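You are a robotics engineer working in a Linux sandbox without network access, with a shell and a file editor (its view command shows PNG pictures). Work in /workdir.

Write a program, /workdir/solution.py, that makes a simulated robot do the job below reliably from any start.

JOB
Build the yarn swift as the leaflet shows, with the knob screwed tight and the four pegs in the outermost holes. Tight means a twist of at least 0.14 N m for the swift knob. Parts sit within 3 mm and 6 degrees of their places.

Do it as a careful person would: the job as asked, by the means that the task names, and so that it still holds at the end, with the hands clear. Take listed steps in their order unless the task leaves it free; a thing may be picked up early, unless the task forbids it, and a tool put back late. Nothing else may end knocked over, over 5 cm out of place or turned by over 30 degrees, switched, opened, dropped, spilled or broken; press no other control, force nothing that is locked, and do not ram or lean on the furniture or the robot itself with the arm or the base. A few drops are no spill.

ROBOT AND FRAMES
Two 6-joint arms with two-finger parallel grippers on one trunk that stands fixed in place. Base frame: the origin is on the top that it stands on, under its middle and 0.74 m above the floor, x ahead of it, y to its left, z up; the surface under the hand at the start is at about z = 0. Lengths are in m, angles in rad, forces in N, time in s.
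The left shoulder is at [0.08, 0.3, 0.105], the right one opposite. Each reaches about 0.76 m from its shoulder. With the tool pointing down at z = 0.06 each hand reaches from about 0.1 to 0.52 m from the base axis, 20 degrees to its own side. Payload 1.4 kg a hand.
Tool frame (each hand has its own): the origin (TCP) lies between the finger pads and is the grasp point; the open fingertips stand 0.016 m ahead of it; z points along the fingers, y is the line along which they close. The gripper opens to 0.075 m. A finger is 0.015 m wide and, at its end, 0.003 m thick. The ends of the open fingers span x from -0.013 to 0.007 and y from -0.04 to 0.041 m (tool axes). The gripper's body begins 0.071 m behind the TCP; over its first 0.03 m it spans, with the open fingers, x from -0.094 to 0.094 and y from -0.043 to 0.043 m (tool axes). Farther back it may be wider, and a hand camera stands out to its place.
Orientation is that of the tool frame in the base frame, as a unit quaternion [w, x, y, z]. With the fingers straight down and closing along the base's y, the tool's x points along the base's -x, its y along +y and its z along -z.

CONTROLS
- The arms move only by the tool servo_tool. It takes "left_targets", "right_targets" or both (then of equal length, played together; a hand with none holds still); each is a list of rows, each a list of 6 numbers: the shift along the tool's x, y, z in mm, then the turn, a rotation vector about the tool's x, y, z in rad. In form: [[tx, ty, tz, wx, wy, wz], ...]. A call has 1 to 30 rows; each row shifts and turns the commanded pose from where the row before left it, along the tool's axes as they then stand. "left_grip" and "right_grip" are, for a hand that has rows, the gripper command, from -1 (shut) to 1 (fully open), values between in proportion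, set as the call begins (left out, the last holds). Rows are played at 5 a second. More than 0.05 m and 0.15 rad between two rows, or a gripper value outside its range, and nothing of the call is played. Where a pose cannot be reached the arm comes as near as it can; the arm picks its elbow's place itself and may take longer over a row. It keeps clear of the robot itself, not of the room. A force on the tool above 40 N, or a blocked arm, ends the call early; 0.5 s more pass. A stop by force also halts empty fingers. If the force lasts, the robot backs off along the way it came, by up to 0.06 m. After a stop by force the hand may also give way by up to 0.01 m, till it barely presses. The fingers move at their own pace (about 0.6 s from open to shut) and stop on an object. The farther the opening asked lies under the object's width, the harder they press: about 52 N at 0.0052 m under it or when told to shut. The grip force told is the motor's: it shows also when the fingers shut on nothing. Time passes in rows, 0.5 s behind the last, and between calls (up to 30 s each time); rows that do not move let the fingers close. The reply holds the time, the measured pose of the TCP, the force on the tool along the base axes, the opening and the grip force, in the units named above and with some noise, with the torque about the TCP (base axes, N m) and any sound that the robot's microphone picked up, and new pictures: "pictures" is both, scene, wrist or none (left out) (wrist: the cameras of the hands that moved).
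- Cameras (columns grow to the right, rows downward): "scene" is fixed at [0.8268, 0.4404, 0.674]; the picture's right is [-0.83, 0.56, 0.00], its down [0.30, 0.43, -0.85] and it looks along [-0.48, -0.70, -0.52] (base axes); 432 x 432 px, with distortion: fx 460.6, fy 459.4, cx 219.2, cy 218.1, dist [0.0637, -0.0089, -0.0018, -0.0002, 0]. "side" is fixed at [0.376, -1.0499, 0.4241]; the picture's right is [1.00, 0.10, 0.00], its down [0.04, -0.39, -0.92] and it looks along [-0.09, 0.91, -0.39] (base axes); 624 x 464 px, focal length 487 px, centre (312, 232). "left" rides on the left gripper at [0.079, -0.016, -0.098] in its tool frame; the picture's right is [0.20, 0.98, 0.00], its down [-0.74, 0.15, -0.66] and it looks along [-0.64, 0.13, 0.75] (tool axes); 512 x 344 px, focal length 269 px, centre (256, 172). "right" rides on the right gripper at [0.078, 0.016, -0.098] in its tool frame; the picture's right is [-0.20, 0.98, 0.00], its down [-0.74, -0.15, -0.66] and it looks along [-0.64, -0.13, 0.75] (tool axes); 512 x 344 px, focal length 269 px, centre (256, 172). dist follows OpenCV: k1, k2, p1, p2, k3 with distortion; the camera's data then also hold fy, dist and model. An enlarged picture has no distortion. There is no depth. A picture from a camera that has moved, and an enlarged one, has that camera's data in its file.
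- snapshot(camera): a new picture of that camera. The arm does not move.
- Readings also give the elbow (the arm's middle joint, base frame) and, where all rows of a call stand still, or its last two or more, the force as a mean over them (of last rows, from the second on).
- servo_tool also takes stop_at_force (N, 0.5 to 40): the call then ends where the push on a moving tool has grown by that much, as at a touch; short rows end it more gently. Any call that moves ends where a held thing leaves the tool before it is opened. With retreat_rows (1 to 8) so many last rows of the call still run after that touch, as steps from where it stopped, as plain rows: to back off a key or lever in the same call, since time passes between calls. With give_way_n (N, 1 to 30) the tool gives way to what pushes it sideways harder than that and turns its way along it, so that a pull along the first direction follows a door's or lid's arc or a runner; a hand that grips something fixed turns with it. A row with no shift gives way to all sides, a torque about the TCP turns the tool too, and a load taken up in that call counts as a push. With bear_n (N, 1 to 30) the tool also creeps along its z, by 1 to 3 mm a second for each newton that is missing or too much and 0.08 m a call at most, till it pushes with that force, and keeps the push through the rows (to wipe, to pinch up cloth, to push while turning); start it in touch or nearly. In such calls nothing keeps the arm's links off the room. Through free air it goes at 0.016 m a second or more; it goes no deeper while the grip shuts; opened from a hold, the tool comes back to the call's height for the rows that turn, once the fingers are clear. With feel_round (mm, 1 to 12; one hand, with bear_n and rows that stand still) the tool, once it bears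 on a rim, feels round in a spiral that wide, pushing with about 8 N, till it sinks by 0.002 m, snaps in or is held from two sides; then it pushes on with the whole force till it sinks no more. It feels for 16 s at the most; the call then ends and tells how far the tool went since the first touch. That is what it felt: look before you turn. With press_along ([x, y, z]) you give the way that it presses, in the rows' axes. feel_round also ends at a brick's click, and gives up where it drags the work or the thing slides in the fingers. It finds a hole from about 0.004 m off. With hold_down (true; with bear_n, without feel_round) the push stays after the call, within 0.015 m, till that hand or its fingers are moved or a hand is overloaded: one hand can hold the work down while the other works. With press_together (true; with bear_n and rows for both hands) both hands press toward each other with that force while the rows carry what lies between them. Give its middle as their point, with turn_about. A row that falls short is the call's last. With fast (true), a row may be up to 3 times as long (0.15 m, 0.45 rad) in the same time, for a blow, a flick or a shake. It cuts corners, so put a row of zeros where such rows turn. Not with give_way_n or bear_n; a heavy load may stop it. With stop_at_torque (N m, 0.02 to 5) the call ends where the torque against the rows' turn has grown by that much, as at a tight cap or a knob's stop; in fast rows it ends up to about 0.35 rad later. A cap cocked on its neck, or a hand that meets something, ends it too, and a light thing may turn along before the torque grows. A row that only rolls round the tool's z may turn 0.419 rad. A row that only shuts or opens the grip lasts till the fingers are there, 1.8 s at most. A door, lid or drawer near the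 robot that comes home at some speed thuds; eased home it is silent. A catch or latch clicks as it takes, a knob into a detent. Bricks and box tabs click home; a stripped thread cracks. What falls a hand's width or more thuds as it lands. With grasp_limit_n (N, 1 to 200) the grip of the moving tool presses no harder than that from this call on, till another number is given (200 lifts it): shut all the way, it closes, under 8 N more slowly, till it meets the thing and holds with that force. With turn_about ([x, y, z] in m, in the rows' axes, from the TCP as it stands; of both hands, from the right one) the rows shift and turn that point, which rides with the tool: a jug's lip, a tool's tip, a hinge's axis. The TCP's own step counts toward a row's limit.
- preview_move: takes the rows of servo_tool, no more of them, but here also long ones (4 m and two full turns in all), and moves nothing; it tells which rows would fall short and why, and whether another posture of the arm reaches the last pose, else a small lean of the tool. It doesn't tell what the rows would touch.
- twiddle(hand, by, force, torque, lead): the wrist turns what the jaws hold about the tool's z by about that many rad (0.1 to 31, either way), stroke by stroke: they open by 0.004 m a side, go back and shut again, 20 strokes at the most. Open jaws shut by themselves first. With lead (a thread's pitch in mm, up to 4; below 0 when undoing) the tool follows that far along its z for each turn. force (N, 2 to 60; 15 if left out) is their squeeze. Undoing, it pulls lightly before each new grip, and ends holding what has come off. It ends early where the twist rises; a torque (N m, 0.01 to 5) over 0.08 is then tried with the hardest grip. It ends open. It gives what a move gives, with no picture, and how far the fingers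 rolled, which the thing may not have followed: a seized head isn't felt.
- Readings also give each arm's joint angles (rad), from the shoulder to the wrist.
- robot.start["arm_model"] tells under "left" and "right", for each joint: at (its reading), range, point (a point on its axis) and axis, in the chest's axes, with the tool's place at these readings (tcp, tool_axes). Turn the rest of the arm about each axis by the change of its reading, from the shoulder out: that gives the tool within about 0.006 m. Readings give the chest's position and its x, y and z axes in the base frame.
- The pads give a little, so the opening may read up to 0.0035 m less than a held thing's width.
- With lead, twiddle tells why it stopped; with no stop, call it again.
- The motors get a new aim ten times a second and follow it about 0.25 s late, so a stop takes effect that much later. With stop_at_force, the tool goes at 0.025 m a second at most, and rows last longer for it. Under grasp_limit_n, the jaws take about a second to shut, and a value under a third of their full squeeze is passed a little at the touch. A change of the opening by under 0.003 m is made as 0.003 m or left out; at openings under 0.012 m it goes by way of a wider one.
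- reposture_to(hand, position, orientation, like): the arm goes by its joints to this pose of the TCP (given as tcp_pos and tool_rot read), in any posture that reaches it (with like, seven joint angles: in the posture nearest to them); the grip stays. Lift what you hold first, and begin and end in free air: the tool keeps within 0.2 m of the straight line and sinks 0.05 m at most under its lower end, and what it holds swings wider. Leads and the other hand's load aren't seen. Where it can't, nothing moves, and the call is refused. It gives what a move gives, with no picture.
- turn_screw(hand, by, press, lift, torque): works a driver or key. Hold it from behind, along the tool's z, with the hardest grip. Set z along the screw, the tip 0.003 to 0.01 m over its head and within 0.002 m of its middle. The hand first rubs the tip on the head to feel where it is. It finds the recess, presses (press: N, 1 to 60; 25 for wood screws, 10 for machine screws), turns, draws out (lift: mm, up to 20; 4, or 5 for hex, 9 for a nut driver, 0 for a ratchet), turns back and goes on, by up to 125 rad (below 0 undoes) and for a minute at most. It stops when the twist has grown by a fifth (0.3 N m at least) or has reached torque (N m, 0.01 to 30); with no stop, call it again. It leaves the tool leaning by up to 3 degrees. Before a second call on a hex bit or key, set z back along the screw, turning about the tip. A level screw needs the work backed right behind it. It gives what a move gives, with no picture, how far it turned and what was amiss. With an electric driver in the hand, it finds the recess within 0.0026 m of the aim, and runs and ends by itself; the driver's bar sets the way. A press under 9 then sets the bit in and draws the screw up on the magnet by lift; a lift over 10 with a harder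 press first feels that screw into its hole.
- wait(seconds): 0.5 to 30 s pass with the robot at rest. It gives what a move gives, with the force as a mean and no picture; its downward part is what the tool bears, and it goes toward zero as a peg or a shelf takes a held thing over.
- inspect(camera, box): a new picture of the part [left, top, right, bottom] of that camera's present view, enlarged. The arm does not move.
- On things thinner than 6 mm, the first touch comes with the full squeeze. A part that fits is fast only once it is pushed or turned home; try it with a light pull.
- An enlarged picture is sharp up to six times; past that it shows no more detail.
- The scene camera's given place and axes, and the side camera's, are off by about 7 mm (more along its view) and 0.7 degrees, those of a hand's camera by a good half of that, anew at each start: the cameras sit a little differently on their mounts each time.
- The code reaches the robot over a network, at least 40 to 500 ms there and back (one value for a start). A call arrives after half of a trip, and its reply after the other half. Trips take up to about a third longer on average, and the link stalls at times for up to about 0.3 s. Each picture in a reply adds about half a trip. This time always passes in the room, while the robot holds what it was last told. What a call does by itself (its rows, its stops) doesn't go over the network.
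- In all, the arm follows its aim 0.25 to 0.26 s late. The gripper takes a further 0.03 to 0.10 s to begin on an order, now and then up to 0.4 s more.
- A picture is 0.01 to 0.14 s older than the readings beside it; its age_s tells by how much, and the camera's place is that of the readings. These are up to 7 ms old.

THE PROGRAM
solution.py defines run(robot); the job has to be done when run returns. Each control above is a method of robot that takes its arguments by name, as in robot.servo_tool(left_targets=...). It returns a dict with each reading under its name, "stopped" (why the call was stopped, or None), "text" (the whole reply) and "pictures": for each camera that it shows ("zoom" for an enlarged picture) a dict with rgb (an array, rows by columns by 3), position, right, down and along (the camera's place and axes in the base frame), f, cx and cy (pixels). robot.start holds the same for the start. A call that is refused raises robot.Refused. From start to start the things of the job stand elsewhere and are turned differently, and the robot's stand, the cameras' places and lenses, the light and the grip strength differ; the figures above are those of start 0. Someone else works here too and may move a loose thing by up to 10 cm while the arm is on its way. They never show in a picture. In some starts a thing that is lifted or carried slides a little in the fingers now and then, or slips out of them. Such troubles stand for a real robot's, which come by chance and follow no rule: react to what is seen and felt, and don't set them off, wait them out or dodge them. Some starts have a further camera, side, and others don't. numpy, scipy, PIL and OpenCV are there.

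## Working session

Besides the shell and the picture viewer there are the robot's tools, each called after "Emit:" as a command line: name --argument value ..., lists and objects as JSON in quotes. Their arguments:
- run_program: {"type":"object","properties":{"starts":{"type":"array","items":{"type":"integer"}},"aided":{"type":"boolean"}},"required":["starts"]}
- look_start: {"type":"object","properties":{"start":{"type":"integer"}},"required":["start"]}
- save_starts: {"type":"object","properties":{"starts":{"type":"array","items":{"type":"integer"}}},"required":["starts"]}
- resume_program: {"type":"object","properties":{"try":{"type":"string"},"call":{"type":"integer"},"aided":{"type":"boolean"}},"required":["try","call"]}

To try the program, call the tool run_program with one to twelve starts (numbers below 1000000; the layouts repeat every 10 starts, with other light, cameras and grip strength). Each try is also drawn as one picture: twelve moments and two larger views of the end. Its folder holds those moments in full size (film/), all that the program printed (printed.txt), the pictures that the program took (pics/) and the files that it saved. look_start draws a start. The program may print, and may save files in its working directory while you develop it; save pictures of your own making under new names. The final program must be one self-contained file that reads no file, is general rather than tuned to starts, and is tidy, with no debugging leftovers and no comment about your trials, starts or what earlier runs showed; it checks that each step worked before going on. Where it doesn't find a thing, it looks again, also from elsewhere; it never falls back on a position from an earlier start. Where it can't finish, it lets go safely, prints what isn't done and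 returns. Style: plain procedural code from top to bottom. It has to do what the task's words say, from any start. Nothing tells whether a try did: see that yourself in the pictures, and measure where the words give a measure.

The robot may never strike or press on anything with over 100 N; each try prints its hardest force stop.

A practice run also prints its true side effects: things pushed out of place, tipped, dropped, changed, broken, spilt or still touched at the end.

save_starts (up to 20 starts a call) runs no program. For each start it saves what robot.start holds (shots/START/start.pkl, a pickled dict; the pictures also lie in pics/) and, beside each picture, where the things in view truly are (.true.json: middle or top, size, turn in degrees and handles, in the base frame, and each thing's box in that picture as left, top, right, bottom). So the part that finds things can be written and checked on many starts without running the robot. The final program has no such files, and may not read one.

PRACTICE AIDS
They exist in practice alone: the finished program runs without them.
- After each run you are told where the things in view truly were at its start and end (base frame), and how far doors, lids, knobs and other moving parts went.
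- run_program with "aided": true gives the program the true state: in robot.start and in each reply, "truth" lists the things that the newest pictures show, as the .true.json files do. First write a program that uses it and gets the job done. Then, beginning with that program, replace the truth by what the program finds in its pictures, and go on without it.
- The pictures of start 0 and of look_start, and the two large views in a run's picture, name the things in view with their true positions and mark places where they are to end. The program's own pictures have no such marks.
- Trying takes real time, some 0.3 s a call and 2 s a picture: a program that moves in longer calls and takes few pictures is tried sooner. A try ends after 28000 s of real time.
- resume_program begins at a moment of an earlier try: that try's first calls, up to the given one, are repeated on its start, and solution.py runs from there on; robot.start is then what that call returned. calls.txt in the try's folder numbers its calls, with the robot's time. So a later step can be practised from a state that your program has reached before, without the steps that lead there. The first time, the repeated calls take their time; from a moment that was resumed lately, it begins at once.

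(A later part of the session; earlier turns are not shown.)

```bash
cd /workdir && cat src/f_find.py src/g_plan.py
```

```text
# ---------------------------------------------------------------- finding the board and the parts
# Pictures are redrawn as seen from straight above, on a grid of cells in a given frame.

def from_above(image, picture, camera, frame, xs, ys, height):
    """The image's values on a level grid; not numbers where the picture does not reach."""
    points = place(inverse(camera) @ frame, np.stack([*np.meshgrid(xs, ys), np.full((len(ys), len(xs)), height)], -1))
    slope = points[..., :2] / np.maximum(points[..., 2:], 1e-3)
    spread = np.minimum(np.sum(slope ** 2, -1, keepdims=True), 2)
    k1, k2 = picture.get('dist', (0, 0))[:2]
    pixels = slope * (1 + k1 * spread + k2 * spread ** 2) * picture['f'] + [picture['cx'], picture['cy']] - 0.5
    values = sample(image.astype(np.float32), np.clip(pixels, -9, 9999))
    values[(pixels < 0).any(-1) | (pixels > image.shape[1::-1]).any(-1)] = np.nan
    return values


def stencil(length, width, yaw, cell, reach):
    """How far each cell of a square lies outside a turned rectangle, along it and across it."""
    x, y = np.meshgrid(*[np.arange(-int(reach / cell), int(reach / cell) + 1) * cell] * 2)
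    return np.abs(x * np.cos(yaw) + y * np.sin(yaw)) - length / 2, np.abs(y * np.cos(yaw) - x * np.sin(yaw)) - width / 2


def mean_over(image, mask):
    return cv2.filter2D(image, -1, (mask / mask.sum()).astype(np.float32), borderType=cv2.BORDER_CONSTANT)


def purple_of(picture):
    """The thin purple lines in a picture."""
    look = look_of(cv2.GaussianBlur(picture['rgb'], (0, 0), 0.7).astype(np.float32))
    purple = (look[..., 0] - look[..., 1] > 0.25) & (look[..., 1] < -0.08) & (look[..., 0] > -0.05)
    return purple & (look[..., 0] + look[..., 1] < 0.25)


def board_in(pictures):
    """The board's rough pose from its purple binding, or None."""
    cell, (length, width, _) = 8 * MM, SHAPES['board']['size']
    xs, ys = np.arange(-0.4, 1.0, cell), np.arange(-1.0, 1.0, cell)
    shown = np.zeros((len(ys), len(xs)), np.float32)
    for picture in pictures:
        purple = cv2.dilate(purple_of(picture).astype(np.uint8), np.ones((3, 3)))
        shown = np.fmax(shown, from_above(purple, picture, camera_pose(picture), np.eye(4), xs, ys, MAT_TOP))
    near = cv2.GaussianBlur(cv2.dilate(shown, np.ones((3, 3))), (0, 0), 1)
    found = []
    for yaw in np.arange(0, 180, 2) * DEG:
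        outside = np.maximum(*stencil(length - cell, width - cell, yaw, cell, 0.38))
        score = mean_over(near, np.abs(outside) < cell / 2) - 2 * mean_over(near, outside < -5 * cell)
        row, column = np.unravel_index(score.argmax(), score.shape)
        found.append((score.max(), xs[column], ys[row], yaw))
    score, x, y, yaw = max(found)
    return flat(x, y, 0, yaw) if score > 0.3 else None


def fit_mount(scene, pictures):
    """Where the camera sits on the hand, from the outline of the fingers against a bright background."""
    picture = {**pictures[0], 'rgb': np.sort([picture['rgb'] for picture in pictures], 0)[-2]}
    hand = {name: copy(scene[name]) for name in ('hand', 'camera', 'finger -', 'finger +')}
    given, hand['camera'].doubt = hand['camera'].pose, six(4, 4, 6, 0.45, 0.45, 0.45)
    edges = scene_edges(hand, picture, True)
    score = cv2.dilate(np.clip(edge_scores(picture, edges, 40)[0], 0, 1), np.ones((1, 5)))
    shifts = np.array(list(product(range(-10, 11), range(-10, 11), range(-16, 17, 2)))) * MM
    offsets = np.sum((project(picture, edges['point'] - shifts[:, None]) - edges['pixel']) * edges['across'], 2)
    met = score[np.arange(len(score)), np.rint(2 * np.clip(offsets + 40, 0, 80)).astype(int)] @ edges['length']
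    hand['camera'].pose = given @ flat(*shifts[met.argmax()])
    return fit(hand, picture, (8, 6, 4, 3), fingers=True)['camera'].pose


def fit_board(job, views):
    """The board's pose and the joints' bias at which the binding lies on the board's outline in all views."""
    rays = []
    for view in views:
        pixels = np.argwhere(purple_of(view.picture))[:, ::-1]
        pixels = pixels[in_frame(view.picture, pixels)]
        rays.append(rays_of(view.picture, pixels[::len(pixels) // 300 + 1]))
    rough, half = job.scene['board'].pose, SHAPES['board']['size'][:2] / 2 - 3 * MM

    def misses(values):
        board, found = rough @ flat(values[0], values[1], 0, values[2]), [values / np.repeat([0.05, 0.02], [3, 6])]
        for view, ways in zip(views, rays):
            camera = inverse(board) @ tool_at(job.arm, view.joints + values[3:]) @ job.scene['camera'].pose
            ways = ways @ camera[:3, :3].T
            reach = (camera[2, 3] - 6 * MM) / np.maximum(-ways[:, 2], 0.1)
            found.append(np.max(np.abs(camera[:2, 3] + ways[:, :2] * reach[:, None]) - half, 1) / (0.02 * reach))
        return np.concatenate(found)

    values = np.zeros(9)
    for scale in (6, 2, 1):
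        values = least_squares(misses, values, loss='cauchy', f_scale=scale, x_scale=0.01, max_nfev=15).x
    return rough @ flat(values[0], values[1], 0, values[2]), values[3:]


def covered(scene, picture, stuffs):
    """The pixels that known things of those stuffs, the fingers and the gripper's body take up."""
    height, width = picture['rgb'].shape[:2]
    mask, frames = np.zeros((height, width), np.uint8), frames_in_camera(scene)
    for name, item in scene.items():
        for body in SHAPES[item.kind]['solids'] if item.kind and SHAPES[item.kind]['stuff'] in (*stuffs, FINGER) else []:
            corners = place(frames[name], body['corners'])
            outline = np.clip(project(picture, corners[corners[:, 2] > 0.01]), -9999, 9999)
            if len(outline) > 2:
                cv2.fillConvexPoly(mask, cv2.convexHull(outline.astype(np.int32)), 1)
    pixels = np.stack(np.meshgrid(np.arange(width), np.arange(height)), -1)
    return (cv2.dilate(mask, np.ones((7, 7))) > 0) | ~in_frame(picture, pixels)


def seen_from(scene, view):
    """The scene with the hand and its fingers as they were for an earlier picture."""
    return {**scene, **view.hand}


def likeness(scene, view, stuff, on_top):
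    """How much each pixel looks like that stuff, from 0 to 1; not numbers where known things may hide or mimic it."""
    scene, picture = seen_from(scene, view), view.picture
    look = look_of(cv2.GaussianBlur(picture['rgb'], (0, 0), 0.8).astype(np.float32))
    hidden = covered(scene, picture, (stuff, PALE) if on_top else (RED, YELLOW, PALE, WHITE))
    grey = ~hidden & (np.abs(look[..., :2]) < 0.2).all(-1)
    if grey.any():
        look -= np.median(look[grey], 0)
    wood = np.clip((look[..., 1] - 0.08) / 0.12, 0, 1)
    red = np.clip((look[..., 0] - 0.55 * look[..., 1] - 0.11) / 0.08, 0, 1)
    white = np.clip(0.4 + look[..., 2] / 0.6, 0, 1)
    like = red * wood if stuff == RED else white * (1 - wood) if stuff == WHITE else wood * (1 - red)
    return np.where(hidden, np.nan, like)


def candidates(scene, views, kind, attitude):
    """The likeliest poses of a part of that kind, in an attitude that is given with its height over the mat."""
    cell, form, board = 3 * MM, SHAPES[kind], scene['board'].pose
    corners = place(attitude, form['point'])
    (length, width, _), low = np.ptp(corners, axis=0), corners.min(0)
    half = SHAPES['board']['size'][:2] / 2
    xs, ys = [np.arange(-side - 0.06, side + 0.06, cell) for side in half]
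    layers = np.array([from_above(likeness(scene, view, form['stuff'], low[2] > 5 * MM), view.picture,
                                  where(seen_from(scene, view), 'camera'), board, xs, ys, MAT_TOP + low[2] + 10 * MM)
                       for view in views])
    known = np.isfinite(layers).sum(0)
    like = np.where(known > 0, np.nansum(layers, 0) / np.maximum(known, 1), 0.4).astype(np.float32)
    like[(np.abs(ys)[:, None] > half[1] - 6 * MM) | (np.abs(xs) > half[0] - 6 * MM)] = 0.4
    yaws = np.arange(0, np.pi, 10 * MM / length) if length > 1.5 * width else [0.0]
    scores = []
    for yaw in yaws:
        along, across = stencil(length, width, yaw, cell, length / 2 + 0.025)
        outside = np.maximum(along, across) if len(yaws) > 1 else np.hypot(along + length / 2, across + width / 2) - width / 2
        inside, around = outside < -2 * MM, (outside > 4 * MM) & (outside < 16 * MM)
        ends = np.abs(along) < 16 * MM
        against = around * (1 + 3 * ends) + 100 * (kind == 'spacer') * (outside < 4 * MM - width / 2)
        scores.append(mean_over(like, inside * (1 + 3 * ends)) - mean_over(like, against))
    score, best = np.max(scores, 0), np.argmax(scores, 0)
    peaks = np.argwhere((score == cv2.dilate(score, np.ones((13, 13)))) & (score > max(0.08, 0.5 * score.max())))
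    centring = flat(-low[0] - length / 2, -low[1] - width / 2, MAT_TOP) @ attitude
    return [board @ flat(xs[column], ys[row], 0, yaws[best[row, column]]) @ centring
            for row, column in sorted(peaks, key=lambda peak: -score[tuple(peak)])[:4]]


def weigh(scene, views, name, item):
    """Fits a thing from a rough pose to the three views that show it best.

    Returns the share of its edge that they show, the length met less that missed, and the fitted things."""
    scene = {**scene, name: item}
    riders = [other for other in scene if name in chain(scene, other)]

    def in_sight(view):
        edges = scene_edges(seen_from(scene, view), view.picture, False)
        return edges['length'][np.isin(edges['name'], riders)].sum()

    best = sorted(views, key=in_sight)[-3:]
    for view in best:
        fitted = fit(seen_from(scene, view), view.picture, (12, 6, 3))
        scene.update({other: fitted[other] for other in riders})
        scene[name].expected = scene[name].pose if item.on is None else item.expected
    met = shown = 0
    for view in best:
        fitted = fit(seen_from(scene, view), view.picture, (6, 3))
        judge(fitted, view.picture)
        met, shown = met + fitted[name].met, shown + fitted[name].shown
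    return SimpleNamespace(share=met / (shown + 20), gain=2 * met - shown, things={other: scene[other] for other in riders})


def attitudes(name):
    """How a dropped part may lie, with its height over the mat: on the mat or on other parts, a bar also on its side."""
    upright = [flat(0, 0, height * MM) for height in (0, 20, 10, 30, 40)]
    on_side = pose(turn([np.pi / 2, 0, 0]), UP * SHAPES[name]['size'][1] / 2)
    return upright + [flat(0, 0, height * MM, yaw) @ on_side for height in (0, 20) for yaw in (0, np.pi) if name in TWINS]


def find_part(scene, views, name, dropped):
    """Puts a loose part into the scene where the views show it best."""
    best, others = 0.6, dict(scene)
    for attitude in attitudes(name) if dropped else [np.eye(4)]:
        for frame in candidates(others, views, name, attitude):
            for _ in range(1 + off_the_mat(frame)):
                found = weigh(others, views, name, lying(name, frame, ROUGH))
                frame = found.things[name].pose
            share = found.share - 0.05 * off_the_mat(frame)
            if share > best and (name not in TWINS or found.gain > weigh(others, views, name, lying(TWINS[name], frame, ROUGH)).gain):
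                best, scene[name] = share, lying(name, frame)
            if best > 0.8:
                return


def find_seated(scene, views, name, item):
    """Puts a part into the scene if the views show it at that seat; returns whether they do."""
    found = weigh(scene, views, name, item)
    if found.share > 0.55:
        scene.update(found.things)
    return found.share > 0.55


def feet_turned(scene, angle):
    """The scene with the feet turned under the arms, so that these lie at that angle to them."""
    foot, arm = scene['foot'].pose, scene['lower arm']
    turned = foot @ flat(0, 0, 0, yaw_of(arm.pose) - angle)
    return {**scene, 'foot': lying('foot', turned), 'lower arm': thing(arm.kind, inverse(turned) @ foot @ arm.pose, arm.doubt, 'foot')}


def find_swift(scene, views, swift):
    """Puts what is built so far into the scene, where it was or where the views show it better."""
    foot, arm = swift['foot'].pose, swift.get('lower arm')
    top = arm.pose if arm else np.eye(4)
    best = weigh({**scene, **swift}, views, 'foot', lying('foot', foot, ROUGH))
    if best.share < 0.7:
        for frame in candidates(scene, views, 'lower arm' if arm else 'foot', flat(0, 0, top[2, 3])):
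            yaw = yaw_of(foot) + wrap(yaw_of(frame) - yaw_of(foot @ top), np.pi if arm and 'upper arm' not in swift else np.pi / 2)
            found = weigh({**scene, **swift}, views, 'foot', lying('foot', flat(*frame[:2, 3], MAT_TOP, yaw), ROUGH))
            best = max(best, found, key=lambda found: found.gain)
    scene.update(best.things)
    if arm:
        sights = [(fit(seen_from(scene, view), view.picture, (10, 5, 3)), view.picture) for view in views[1:3] + views[5:7]]
        angle = max(np.arange(-45, 45, 1.5) * DEG, key=lambda angle: sum(judge(feet_turned(sight, angle), picture) for sight, picture in sights))
        scene.update(feet_turned(scene, angle))
    if not find_seated(scene, views, 'foot', lying('foot', scene['foot'].pose)):
        raise Setback('the swift is not to be seen')

# ---------------------------------------------------------------- planning grips and ways

BODY = np.array([(x, y, -71) for x in np.linspace(-96, 96, 17) for y in range(-88, 89, 11) if min(abs(x), abs(y)) <= 48]) * MM
SHIFTS = np.arange(-10, 11) * 15 * MM
CLEARED = ['spacer', 'knob', 'lower arm']


def hand_points(opening):
    fingers = [place(flat(0, side * opening / 2, 0), SHAPES[name]['point'][::2]) for side, name in ((-1, 'finger -'), (1, 'finger +'))]
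    return np.vstack(fingers + [BODY])


def distances(job, points, skip=()):
    """How far each point is from the arm's column and base plate and from the things in the room, up to 40 mm."""
    found = np.maximum(np.linalg.norm((points - job.column)[:, :2], axis=1) - 0.06, points[:, 2] - 0.13).clip(max=40 * MM)
    if 'plate' not in skip:
        found = np.minimum(found, np.linalg.norm(np.maximum(np.abs(points - job.column) - [0.036, 0.092, 0.025], 0), axis=1))
    if 'board' not in skip:
        found = np.minimum(found, points[:, 2] - MAT_TOP)
    for name, item in job.scene.items():
        if name in skip or name == 'board' or 'hand' in chain(job.scene, name):
            continue
        local, form = place(inverse(where(job.scene, name)), points), SHAPES[item.kind]
        near = np.flatnonzero((np.abs(local - UP * form['size'][2] / 2) < form['size'] / 2 + 40 * MM).all(1))
        for body in form['solids']:
            from_faces = (local[near] @ body['normals'].T - body['offsets']).max(1)
            from_sphere = np.linalg.norm(local[near] - body['middle'], axis=1) - body['radius']
            found[near] = np.minimum(found[near], np.maximum(from_faces, from_sphere))
    return found


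def clearance(job, frames, points, skip=()):
    return distances(job, np.vstack([place(frame, points) for frame in frames]), skip).min()


def room_from_upper_arm(arm, joints, points):
    swing, lift = [turn(axis * angle) for axis, angle in zip(arm.axes[:2], joints - arm.at)]
    offsets = place(tool_at(arm, joints), points) - arm.points[0] - swing @ (arm.points[1] - arm.points[0])
    along = swing @ lift @ unit(arm.points[2] - arm.points[1])
    return np.linalg.norm(offsets - np.outer(np.maximum(offsets @ along, 0), along), axis=1).min(initial=1) - 0.045


def best_turn(job, kind, frame, grip, rise, opening, skip, roll=0.0):
    """Of the poses that are the same for such a part, the one where the hand has most room and reach.

    Returns its merit, the wrist's roll there, and the pose. The roll is to be near the given one; with a long
    part also of the same sign, as that part would otherwise swing through the robot."""
    options = []
    for yaw in np.arange(-180, 180, 15 if kind in ROUND else 180) * DEG:
        tool = frame @ flat(0, 0, 0, yaw) @ grip
        low = joints_for(job.arm, tool)
        if joint_room(job, low) < 0.03 or kind in ARMS and low[5] * roll < 0:
            continue
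        reach = min(joint_room(job, low), joint_room(job, joints_for(job.arm, raised(tool, rise), low)))
        room = clearance(job, [tool, raised(tool, rise)], hand_points(opening), skip)
        merit = min(reach / 0.15, room / (10 * MM), 1)
        options.append((merit - (0.05 if kind in ROUND else 0.3) * abs(low[5] - roll), merit, low[5], yaw))
    _, merit, roll, yaw = max(options, default=(0, -9, 0, 0))
    return merit, roll, frame @ flat(0, 0, 0, yaw)


def rise_from(job, joints, height):
    """The way straight up to that height of the tool; where the wrist is at its limit, the tool leans as it rises."""
    path, rise = [joints], height - tool_at(job.arm, joints)[2, 3]
    count = int(np.ceil(rise / (10 * MM)))
    for _ in range(count):
        slopes, step = forward(job.arm, path[-1])[1], UP * rise / count
        upright = path[-1] + np.linalg.solve(slopes, np.r_[step, 0, 0, 0])
        leaning = path[-1] + np.r_[np.linalg.solve(slopes[:3, :3], step), 0, 0, 0]
        path.append(upright if joint_room(job, upright) > min(0.05, joint_room(job, leaning)) - 1e-3 else leaning)
    return path


def plan_way(job, goal):
    """A low way up, across and down to a pose on which the hand and its load keep clear of everything.

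    The way across is direct or, at a cost, leads through a point at some radius from the arm's column."""
    first, last = job.joints + job.bias, joints_for(job.arm, goal)
    load = place(job.scene[job.held].pose, SHAPES[job.scene[job.held].kind]['point'][::2]) if job.held else np.zeros((0, 3))
    points = np.vstack([hand_points(job.width), load])
    if joint_room(job, last) < 0:
        raise Setback('a pose is out of reach')
    heights, best = np.arange(min(job.scene['hand'].pose[2, 3], goal[2, 3]), 0.21, 15 * MM), (-1, None)
    for height, radius in sorted(product(heights, (0, 0.26, 0.19, 0.32)), key=lambda option: option[0] + 0.065 * (option[1] > 0)):
        up, down = rise_from(job, first, height), rise_from(job, last, height)
        way = sweep(job, up[-1], down[-1])
        if radius:
            middle = tool_at(job.arm, (up[-1] + down[-1]) / 2)
            over = job.arm.base + unit((middle[:3, 3] - job.arm.base) * [1, 1, 0]) * radius + UP * height
            via = joints_for(job.arm, pose(middle[:3, :3], over), up[-1])
            if joint_room(job, via) < 0.03:
                continue
            way = sweep(job, up[-1], via) + sweep(job, via, down[-1])
        room = clearance(job, [tool_at(job.arm, joints) for joints in [up[-1]] + way], points)
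        room = min(room, *[room_from_upper_arm(job.arm, joints, load) for joints in way])
        if room > best[0]:
            best = (room, up[1:] + way + down[-2::-1])
        if room > 13 * MM:
            break
    if best[0] < 3 * MM:
        raise Setback('there is no clear way')
    return best[1]


def mat_margin(job, points):
    """How far each point lies within the board's outline."""
    return (SHAPES['board']['size'][:2] / 2 - np.abs(place(inverse(job.scene['board'].pose), points))[..., :2]).min(-1)


def free_spots(job, name, frame):
    """The poses to which a part could be moved on the mat, clear of all other things, the nearest first."""
    square = [wrap(yaw_of(job.scene['board'].pose) - yaw_of(frame) + side, np.pi) for side in (0, np.pi / 2)]
    yaws, shifts = [0] if name in ROUND else [0, -0.06, 0.06] + square, np.arange(-20, 21) * 15 * MM
    for x, y, yaw in sorted(product(shifts, shifts, yaws), key=np.linalg.norm):
        spot = flat(x, y, 0) @ on_mat(frame) @ flat(0, 0, 0, yaw)
        points = place(spot, SHAPES[name]['point'])
        if mat_margin(job, points).min() > 5 * MM and clearance(job, [spot, raised(spot, 25 * MM)], SHAPES[name]['point'],
                                                                ['board', name]) > 15 * MM:
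            yield spot


def cross_points(half_length, half_width, height):
    side = np.array([(x, y, height) for x in np.linspace(-half_length, half_length, 31) for y in (-half_width, half_width)])
    return np.vstack([side, side[:, [1, 0, 2]]])


def plan_site(job):
    """The foot's nearest pose at which the whole swift has room on the mat and all its holes can be reached.

    If there is none, the parts that lie nearest are taken to be cleared away."""
    foot = job.scene['foot'].pose
    shifts = np.array(list(product(SHIFTS, SHIFTS, np.arange(-90, 90, 5) * DEG)))
    sites = np.array([foot @ flat(x, y, 0, yaw) for x, y, yaw in shifts])

    def spread(points):
        return np.einsum('nij,pj->npi', sites[:, :3, :3], points) + sites[:, None, :3, 3]

    def room(points, skip):
        return distances(job, spread(points).reshape(-1, 3), ['foot', 'board', 'plate'] + skip).reshape(len(sites), -1).min(1)

    margin = mat_margin(job, spread(cross_points(0.11, 0.018, 0))).min(1)
    holes = np.linalg.norm((spread(cross_points(0.18, 0, 0)[[0, 61, 62, 123]]) - job.arm.base)[..., :2], axis=2)
    bolt = np.linalg.norm((sites[:, :3, 3] - job.column)[:, :2], axis=1)
    reach = np.min([holes.min(1) - 0.115, 0.38 - holes.max(1), bolt - 0.148], 0)
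    keep = (margin > 0) & (reach > 0)
    if not keep.any():
        raise Setback('there is no room for the swift')
    sites, shifts, margin, reach = sites[keep], shifts[keep], margin[keep], reach[keep]
    effort = 2 * np.linalg.norm(shifts[:, :2], axis=1) + 0.1 * np.abs(shifts[:, 2]) + 0.1 * shifts.round(6).any(1)
    under_feet, under_arms = cross_points(0.11, 0.018, 0.01), cross_points(0.2, 0.015, 0.01)
    for cleared, enough in (([], 0.4), (CLEARED, 0.15)):
        feet = np.minimum(room(under_feet, cleared + ['cross foot']), room(under_feet[:len(under_feet) // 2], cleared))
        arms = room(under_arms, cleared + ['cross foot', 'spacer', 'lower arm'])
        merit = np.min([margin / 0.01, reach / 0.02, feet / 0.02, arms / 0.015], 0).clip(max=1)
        best = np.argmax(merit - effort)
        if merit[best] > enough:
            return sites[best]
    raise Setback('there is no room for the swift')


def room_from_site(name, frame, site):
    """How far a part at that pose keeps from the feet of a swift at the site; the knob, from under its arms."""
    local = np.abs(place(inverse(site) @ frame, SHAPES[name]['point']))[:, :2]
    return np.maximum(local.min(1) - 0.018, local.max(1) - (0.2 if name == 'knob' else 0.11)).min()
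```

```bash
cd /workdir && cat src/h_handle.py
```

```text
# ---------------------------------------------------------------- looking, taking and placing

HOVER = 2.3 * MM
# The usual grip on each part: how far along it, how high, the tool's leans, and how deep the fingers reach round it.
GRIPS = {'foot': (0.032, 0.020, (0, 10), 0.016), 'cross foot': (0.032, 0.020, (0, 10), 0.016),
         'lower arm': (0.032, 0.019, (0, 10), 0.016), 'upper arm': (0.030, 0.019, (0, 10), 0.016),
         'spacer': (0, 0.0185, (0,), 0.009), 'knob': (0, 0.0225, (0,), 0.016), 'peg': (0, 0.055, (20, 10), 0.053)}


def view_now(job):
    hand = {name: copy(job.scene[name]) for name in ('hand', 'finger -', 'finger +')}
    return SimpleNamespace(picture=job.reply['pictures'][job.hand], joints=job.joints, hand=hand)


def settle_scene(scene):
    for item in scene.values():
        if item.on is None:
            item.expected = item.pose


def holds_load(job):
    return job.width > SHAPES[job.scene[job.held].kind]['size'][1] - 7 * MM


def look(job, *names, closely=False):
    """Takes a picture and fits the scene to it; the named things have to be where the scene has them."""
    servo(job, [STILL], pictures='wrist')
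    job.scene = follow_picture(job.scene, job.reply['pictures'][job.hand], job.held)
    job.bias = joints_for(job.arm, job.scene['hand'].pose, job.joints + job.bias) - job.joints
    settle_scene(job.scene)
    if job.held and not holds_load(job):
        raise Setback(f'the {job.held} is not in the fingers')
    for name in filter(None, names):
        item = job.scene[name]
        doubtful = closely and item.seen > 15 and item.support < 0.25 and (name, job.held) not in job.doubted
        if doubtful:
            job.doubted.add((name, job.held))
        if doubtful or item.met < 0.35 * item.shown - 20:
            raise Setback(f'the {name} is not where it was')


def travel(job, goal, **options):
    """Goes to a far pose, where the bias of the present posture no longer holds."""
    job.bias = job.usual_bias
    note(job, job.reply)
    follow(job, plan_way(job, goal), **options)


def error_to(job, goal, point):
    """How a point of the tool has to shift, and the tool to turn, to be as at the goal."""
    frame = job.scene['hand'].pose
    return np.r_[place(goal, point) - place(frame, point), turn_vector(goal[:3, :3] @ frame[:3, :3].T)]


def creep(job, goal, tolerance):
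    """Goes to a near pose and corrects by the readings till it is within the tolerances."""
    go_straight(job, goal)
    for _ in range(4):
        error = error_to(job, goal, np.zeros(3)) / tolerance
        if np.abs(error).max() < 1:
            return
        adjust(job, error, slopes_at(job, np.zeros(3)) / tolerance[:, None])


def grips(kind):
    """Tool poses on a part that leave its joint free; a leaning tool reaches farther."""
    along, height, leans, _ = GRIPS[kind]
    return [pose(turn([0, -lean * DEG, 0]) @ DOWN, [along, 0, height]) for lean in leans]


def odd_grips(kind):
    """Tool poses that reach a part in tight places, each with its cost: nearer to a bar's end, or leaning about the tips."""
    along, height, _, _ = GRIPS[kind]
    found = []
    for farther, lean in product((0,) if kind in ROUND else (0, 0.03, 0.06), np.arange(-30, 21, 10) * DEG):
        tips = pose(turn([0, -lean, 0]) @ DOWN, [along + farther, 0, height - 16 * MM + 5 * MM * abs(np.sin(lean))])
        found.append((3 * farther + 0.2 * abs(lean), tips @ flat(0, 0, -16 * MM)))
    return found


def drawn_back(tool, length):
    """A tool pose moved upward in the plane between its jaws."""
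    return pose(tool[:3, :3], tool[:3, 3] + length * unit(UP - tool[2, 1] * tool[:3, 1]))


def reach_round(job, name, grip, gap=20 * MM):
    """Brings the fingers round a part, open by that much more than its width."""
    kind = job.scene[name].kind
    set_fingers(job, SHAPES[kind]['size'][1] + gap, grasp_limit_n=200)
    anchor(job)
    travel(job, drawn_back(where(job.scene, name) @ grip, GRIPS[kind][3] + 18 * MM))
    look(job, name, closely=True)
    creep(job, drawn_back(where(job.scene, name) @ grip, GRIPS[kind][3] + 3 * MM), six(2, 2, 3, 1, 1, 1))
    look(job, name, closely=True)
    creep(job, where(job.scene, name) @ grip, six(1, 1, 1.3, 0.7, 0.7, 0.7))


def tip_over(job, name):
    """Pushes a bar that lies on its side by its upper edge, with one of the open fingers, so that it falls upright."""
    lies = job.scene[name].pose
    edge = lies @ pose(turn([-np.pi / 2, 0, 0]), [0, SHAPES[name]['size'][1] / 2, 20 * MM])
    edge, grip = flat(*edge[:3, 3], yaw_of(edge)), pose(DOWN, [30 * MM, 0, 9 * MM])
    merit, _, frame = best_turn(job, name, edge @ flat(0, OPEN / 2 - 4 * MM, 0), grip, 30 * MM, OPEN, ['board', name])
    if merit < -0.1:
        raise Setback(f'the {name} cannot be reached')
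    reach_round(job, name, inverse(lies) @ frame @ grip, OPEN)
    go_straight(job, flat(*edge[:3, 1] * 26 * MM) @ job.scene['hand'].pose, 3 * MM)


def take(job, name, frame, grip, gap):
    """Grips a part, which is taken to lie at that pose, and lifts it a little."""
    kind = job.scene[name].kind
    job.origin, job.scene[name] = job.scene[name], lying(kind, frame)
    reach_round(job, name, grip, gap)
    set_fingers(job, 0)
    look(job, name)
    job.held, job.scene[name] = name, thing(kind, inverse(job.scene['hand'].pose) @ where(job.scene, name), GRIPPED, 'hand')
    go_straight(job, raised(job.scene['hand'].pose, (28 if kind == 'peg' else 22) * MM))
    look(job, name)


def try_grip(job, name, frame, grip, gap, roll=0.0):
    kind = job.scene[name].kind
    return best_turn(job, kind, frame, grip, 30 * MM, SHAPES[kind]['size'][1] + gap, ['board', name], roll)


def ease_of(job, name, frame, roll=0.0):
    """The merit of the best usual grip on a part at that pose."""
    return max(try_grip(job, name, frame, grip, 20 * MM, roll)[0] for grip in grips(name))


def fetch(job, name, roll=0.0, site=None):
    """Moves a part to the nearest free spot where the usual grip reaches it, and off the swift's site if one is given."""
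    options = [(try_grip(job, name, where(job.scene, name), grip, 12 * MM), cost, grip) for cost, grip in odd_grips(name)]
    (merit, taking_roll, frame), _, grip = max(options, key=lambda option: min(option[0][0], 0.7) - option[1])
    if merit < -0.1:
        raise Setback(f'the {name} cannot be reached')
    for spot in free_spots(job, name, frame):
        if site is not None and room_from_site(name, spot, site) < 12 * MM:
            continue
        if try_grip(job, name, spot, grip, 14 * MM, taking_roll)[0] > 0.3 and ease_of(job, name, spot, roll) > 0.5:
            take(job, name, frame, grip, 12 * MM)
            set_down(job, spot)
            return
    raise Setback(f'there is no better spot for the {name}')


def pick(job, name, goal):
    """Takes a part in a grip that also suits its goal."""
    kind, options = job.scene[name].kind, []
    roll = try_grip(job, name, goal, grips(kind)[0], 12 * MM)[1]
    if kind != 'peg' and ease_of(job, name, where(job.scene, name), roll) < 0:
        fetch(job, name, roll)
    for grip in grips(kind):
        placing, roll, _ = try_grip(job, name, goal, grip, 12 * MM)
        taking, _, frame = try_grip(job, name, where(job.scene, name), grip, 20 * MM, roll)
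        options.append((min(taking, placing, 0.7), frame, grip))
    merit, frame, grip = max(options, key=lambda option: option[0])
    if merit < -0.1:
        raise Setback(f'the {name} cannot be reached')
    take(job, name, frame, grip, 20 * MM)


def miss_of(job, base, seat):
    """How far the held part is from a seat on its base, along the seat's axes."""
    return step_between(where(job.scene, base) @ seat, where(job.scene, job.held))


def hand_over(job, base, seat, height):
    return raised(where(job.scene, base) @ seat, height) @ inverse(job.scene[job.held].pose)


def carry_to(job, base, seat, height, roll=None):
    """Brings the held part above its seat; returns the seat, turned as suits the hand."""
    item = job.scene[job.held]
    merit, _, frame = best_turn(job, item.kind, where(job.scene, base) @ seat, inverse(item.pose), height,
                                job.width + 12 * MM, ['board'], roll or job.joints[5])
    if merit < -0.5:
        raise Setback(f'the place for the {job.held} cannot be reached')
    seat = inverse(where(job.scene, base)) @ frame
    travel(job, hand_over(job, base, seat, height))
    look(job, base, job.held, closely=True)
    return seat


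def aside(seat, width, tries):
    """A seat shifted sideways, each time in another direction."""
    return seat @ flat(width * np.cos(2.4 * tries), width * np.sin(2.4 * tries), 0)


def aim_at(job, base, seat, mouth, entry):
    """Brings the held part to hover over the mouth of a fit, which is so high above the seat and so high on the part."""
    room = 1.7 if job.scene[job.held].kind == 'peg' else 1
    for step in range(16):
        point = place(job.scene[job.held].pose, UP * entry)
        slopes, weights = slopes_at(job, point), np.eye(6)
        weights[:2, 2] = -slopes[:2, SHOULDER] / slopes[2, SHOULDER]
        weights /= six(0.55 * room, 0.55 * room, 2, 1.3 * room, 1.3 * room, 1.2 * room)[:, None]
        miss = weights @ error_to(job, hand_over(job, base, seat, mouth), point) + [0, 0, HOVER * weights[2, 2], 0, 0, 0]
        if max(np.linalg.norm(miss[:2]), *np.abs(miss[2:])) < max(1, step / 7):
            return
        adjust(job, miss, weights @ slopes)
        look(job, base, job.held)
    raise Setback(f'the {job.held} cannot be aimed')


def dip_into(job, base, seat, mouth, entry):
    """Dips the held part at the mouth of a fit; returns whether it has gone in and how far to the side it is."""
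    def reached():
        error = error_to(job, hand_over(job, base, seat, mouth), place(job.scene[job.held].pose, UP * entry))
        return error[2], np.linalg.norm(error[:2])

    aim_at(job, base, seat, mouth, entry)
    for _ in range(2):
        dip(job, 3.5 * MM - min(reached()[0], 0), place(job.scene[job.held].pose, UP * entry))
        look(job, base, job.held)
        depth, off = reached()
        on_chamfer = job.scene[job.held].kind == 'peg' and depth > 0.3 * MM and off < 1.5 * MM
        entered = on_chamfer or depth > 1.8 * MM and off < 3.5 * MM
        if entered or off > 2 * MM:
            break
    return entered, off


def push_in(job, base, seat, mouth, entry):
    """Brings the held part into the mouth of a fit. Where well aimed dips fail, the aim spirals outward."""
    go_straight(job, hand_over(job, base, seat, mouth + HOVER + MM))
    look(job, base, job.held)
    tries = 0
    for _ in range(20):
        entered, off = dip_into(job, base, aside(seat, 0.5 * MM * np.sqrt(max(tries - 1, 0)), tries), mouth, entry)
        if entered:
            return
        tries += off < 1.2 * MM
    raise Setback(f'the {job.held} does not go in')


def lower(job, base, seat, enough):
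    """Lowers the held part along its fit by steps too short to twist it in the fingers; eases it where it sticks.

    From the height that is enough, it slides home by its own weight."""
    stuck, tries = False, 0
    for _ in range(40):
        miss = miss_of(job, base, seat)
        if miss[2] < 2 * MM or stuck and miss[2] < enough:
            return
        straight = np.linalg.norm(miss[:2]) < 1.8 * MM and np.abs(miss[3:]).max() < 1.3 * DEG
        drop = -1.5 * MM if stuck else min(7.5 * MM, miss[2] + 0.5 * MM) if straight else 1 * MM
        go_straight(job, hand_over(job, base, aside(seat, 1.2 * MM * (tries > 1), tries), miss[2] - drop), 2 * MM, free=False)
        look(job, base, job.held)
        sunk = miss[2] - miss_of(job, base, seat)[2]
        stuck = not stuck and sunk < 0.4 * drop and (straight or miss[2] < enough)
        tries = 0 if sunk > 3 * MM else tries + stuck
    raise Setback(f'the {job.held} does not go down')


def open_and_rise(job):
    set_fingers(job, job.width + 14 * MM)
    follow(job, rise_from(job, job.joints + job.bias, job.scene['hand'].pose[2, 3] + 25 * MM))


def let_go(job, base, seat, doubt):
    name, job.held = job.held, None
    job.scene[name] = thing(job.scene[name].kind, seat, doubt, base)
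    open_and_rise(job)
    look(job, name)
    if step_between(seat, job.scene[name].pose)[2] > 3 * MM:
        raise Setback(f'the {name} has not gone home')


def set_down(job, site):
    """Puts the held part on the mat."""
    seat = carry_to(job, None, site, 15 * MM)
    creep(job, hand_over(job, None, seat, 4 * MM), six(2, 2, 2, 1, 1, 1))
    go_straight(job, hand_over(job, None, seat, -0.5 * MM), 3 * MM, free=False)
    look(job, job.held)
    let_go(job, None, on_mat(where(job.scene, job.held)), LYING)
```

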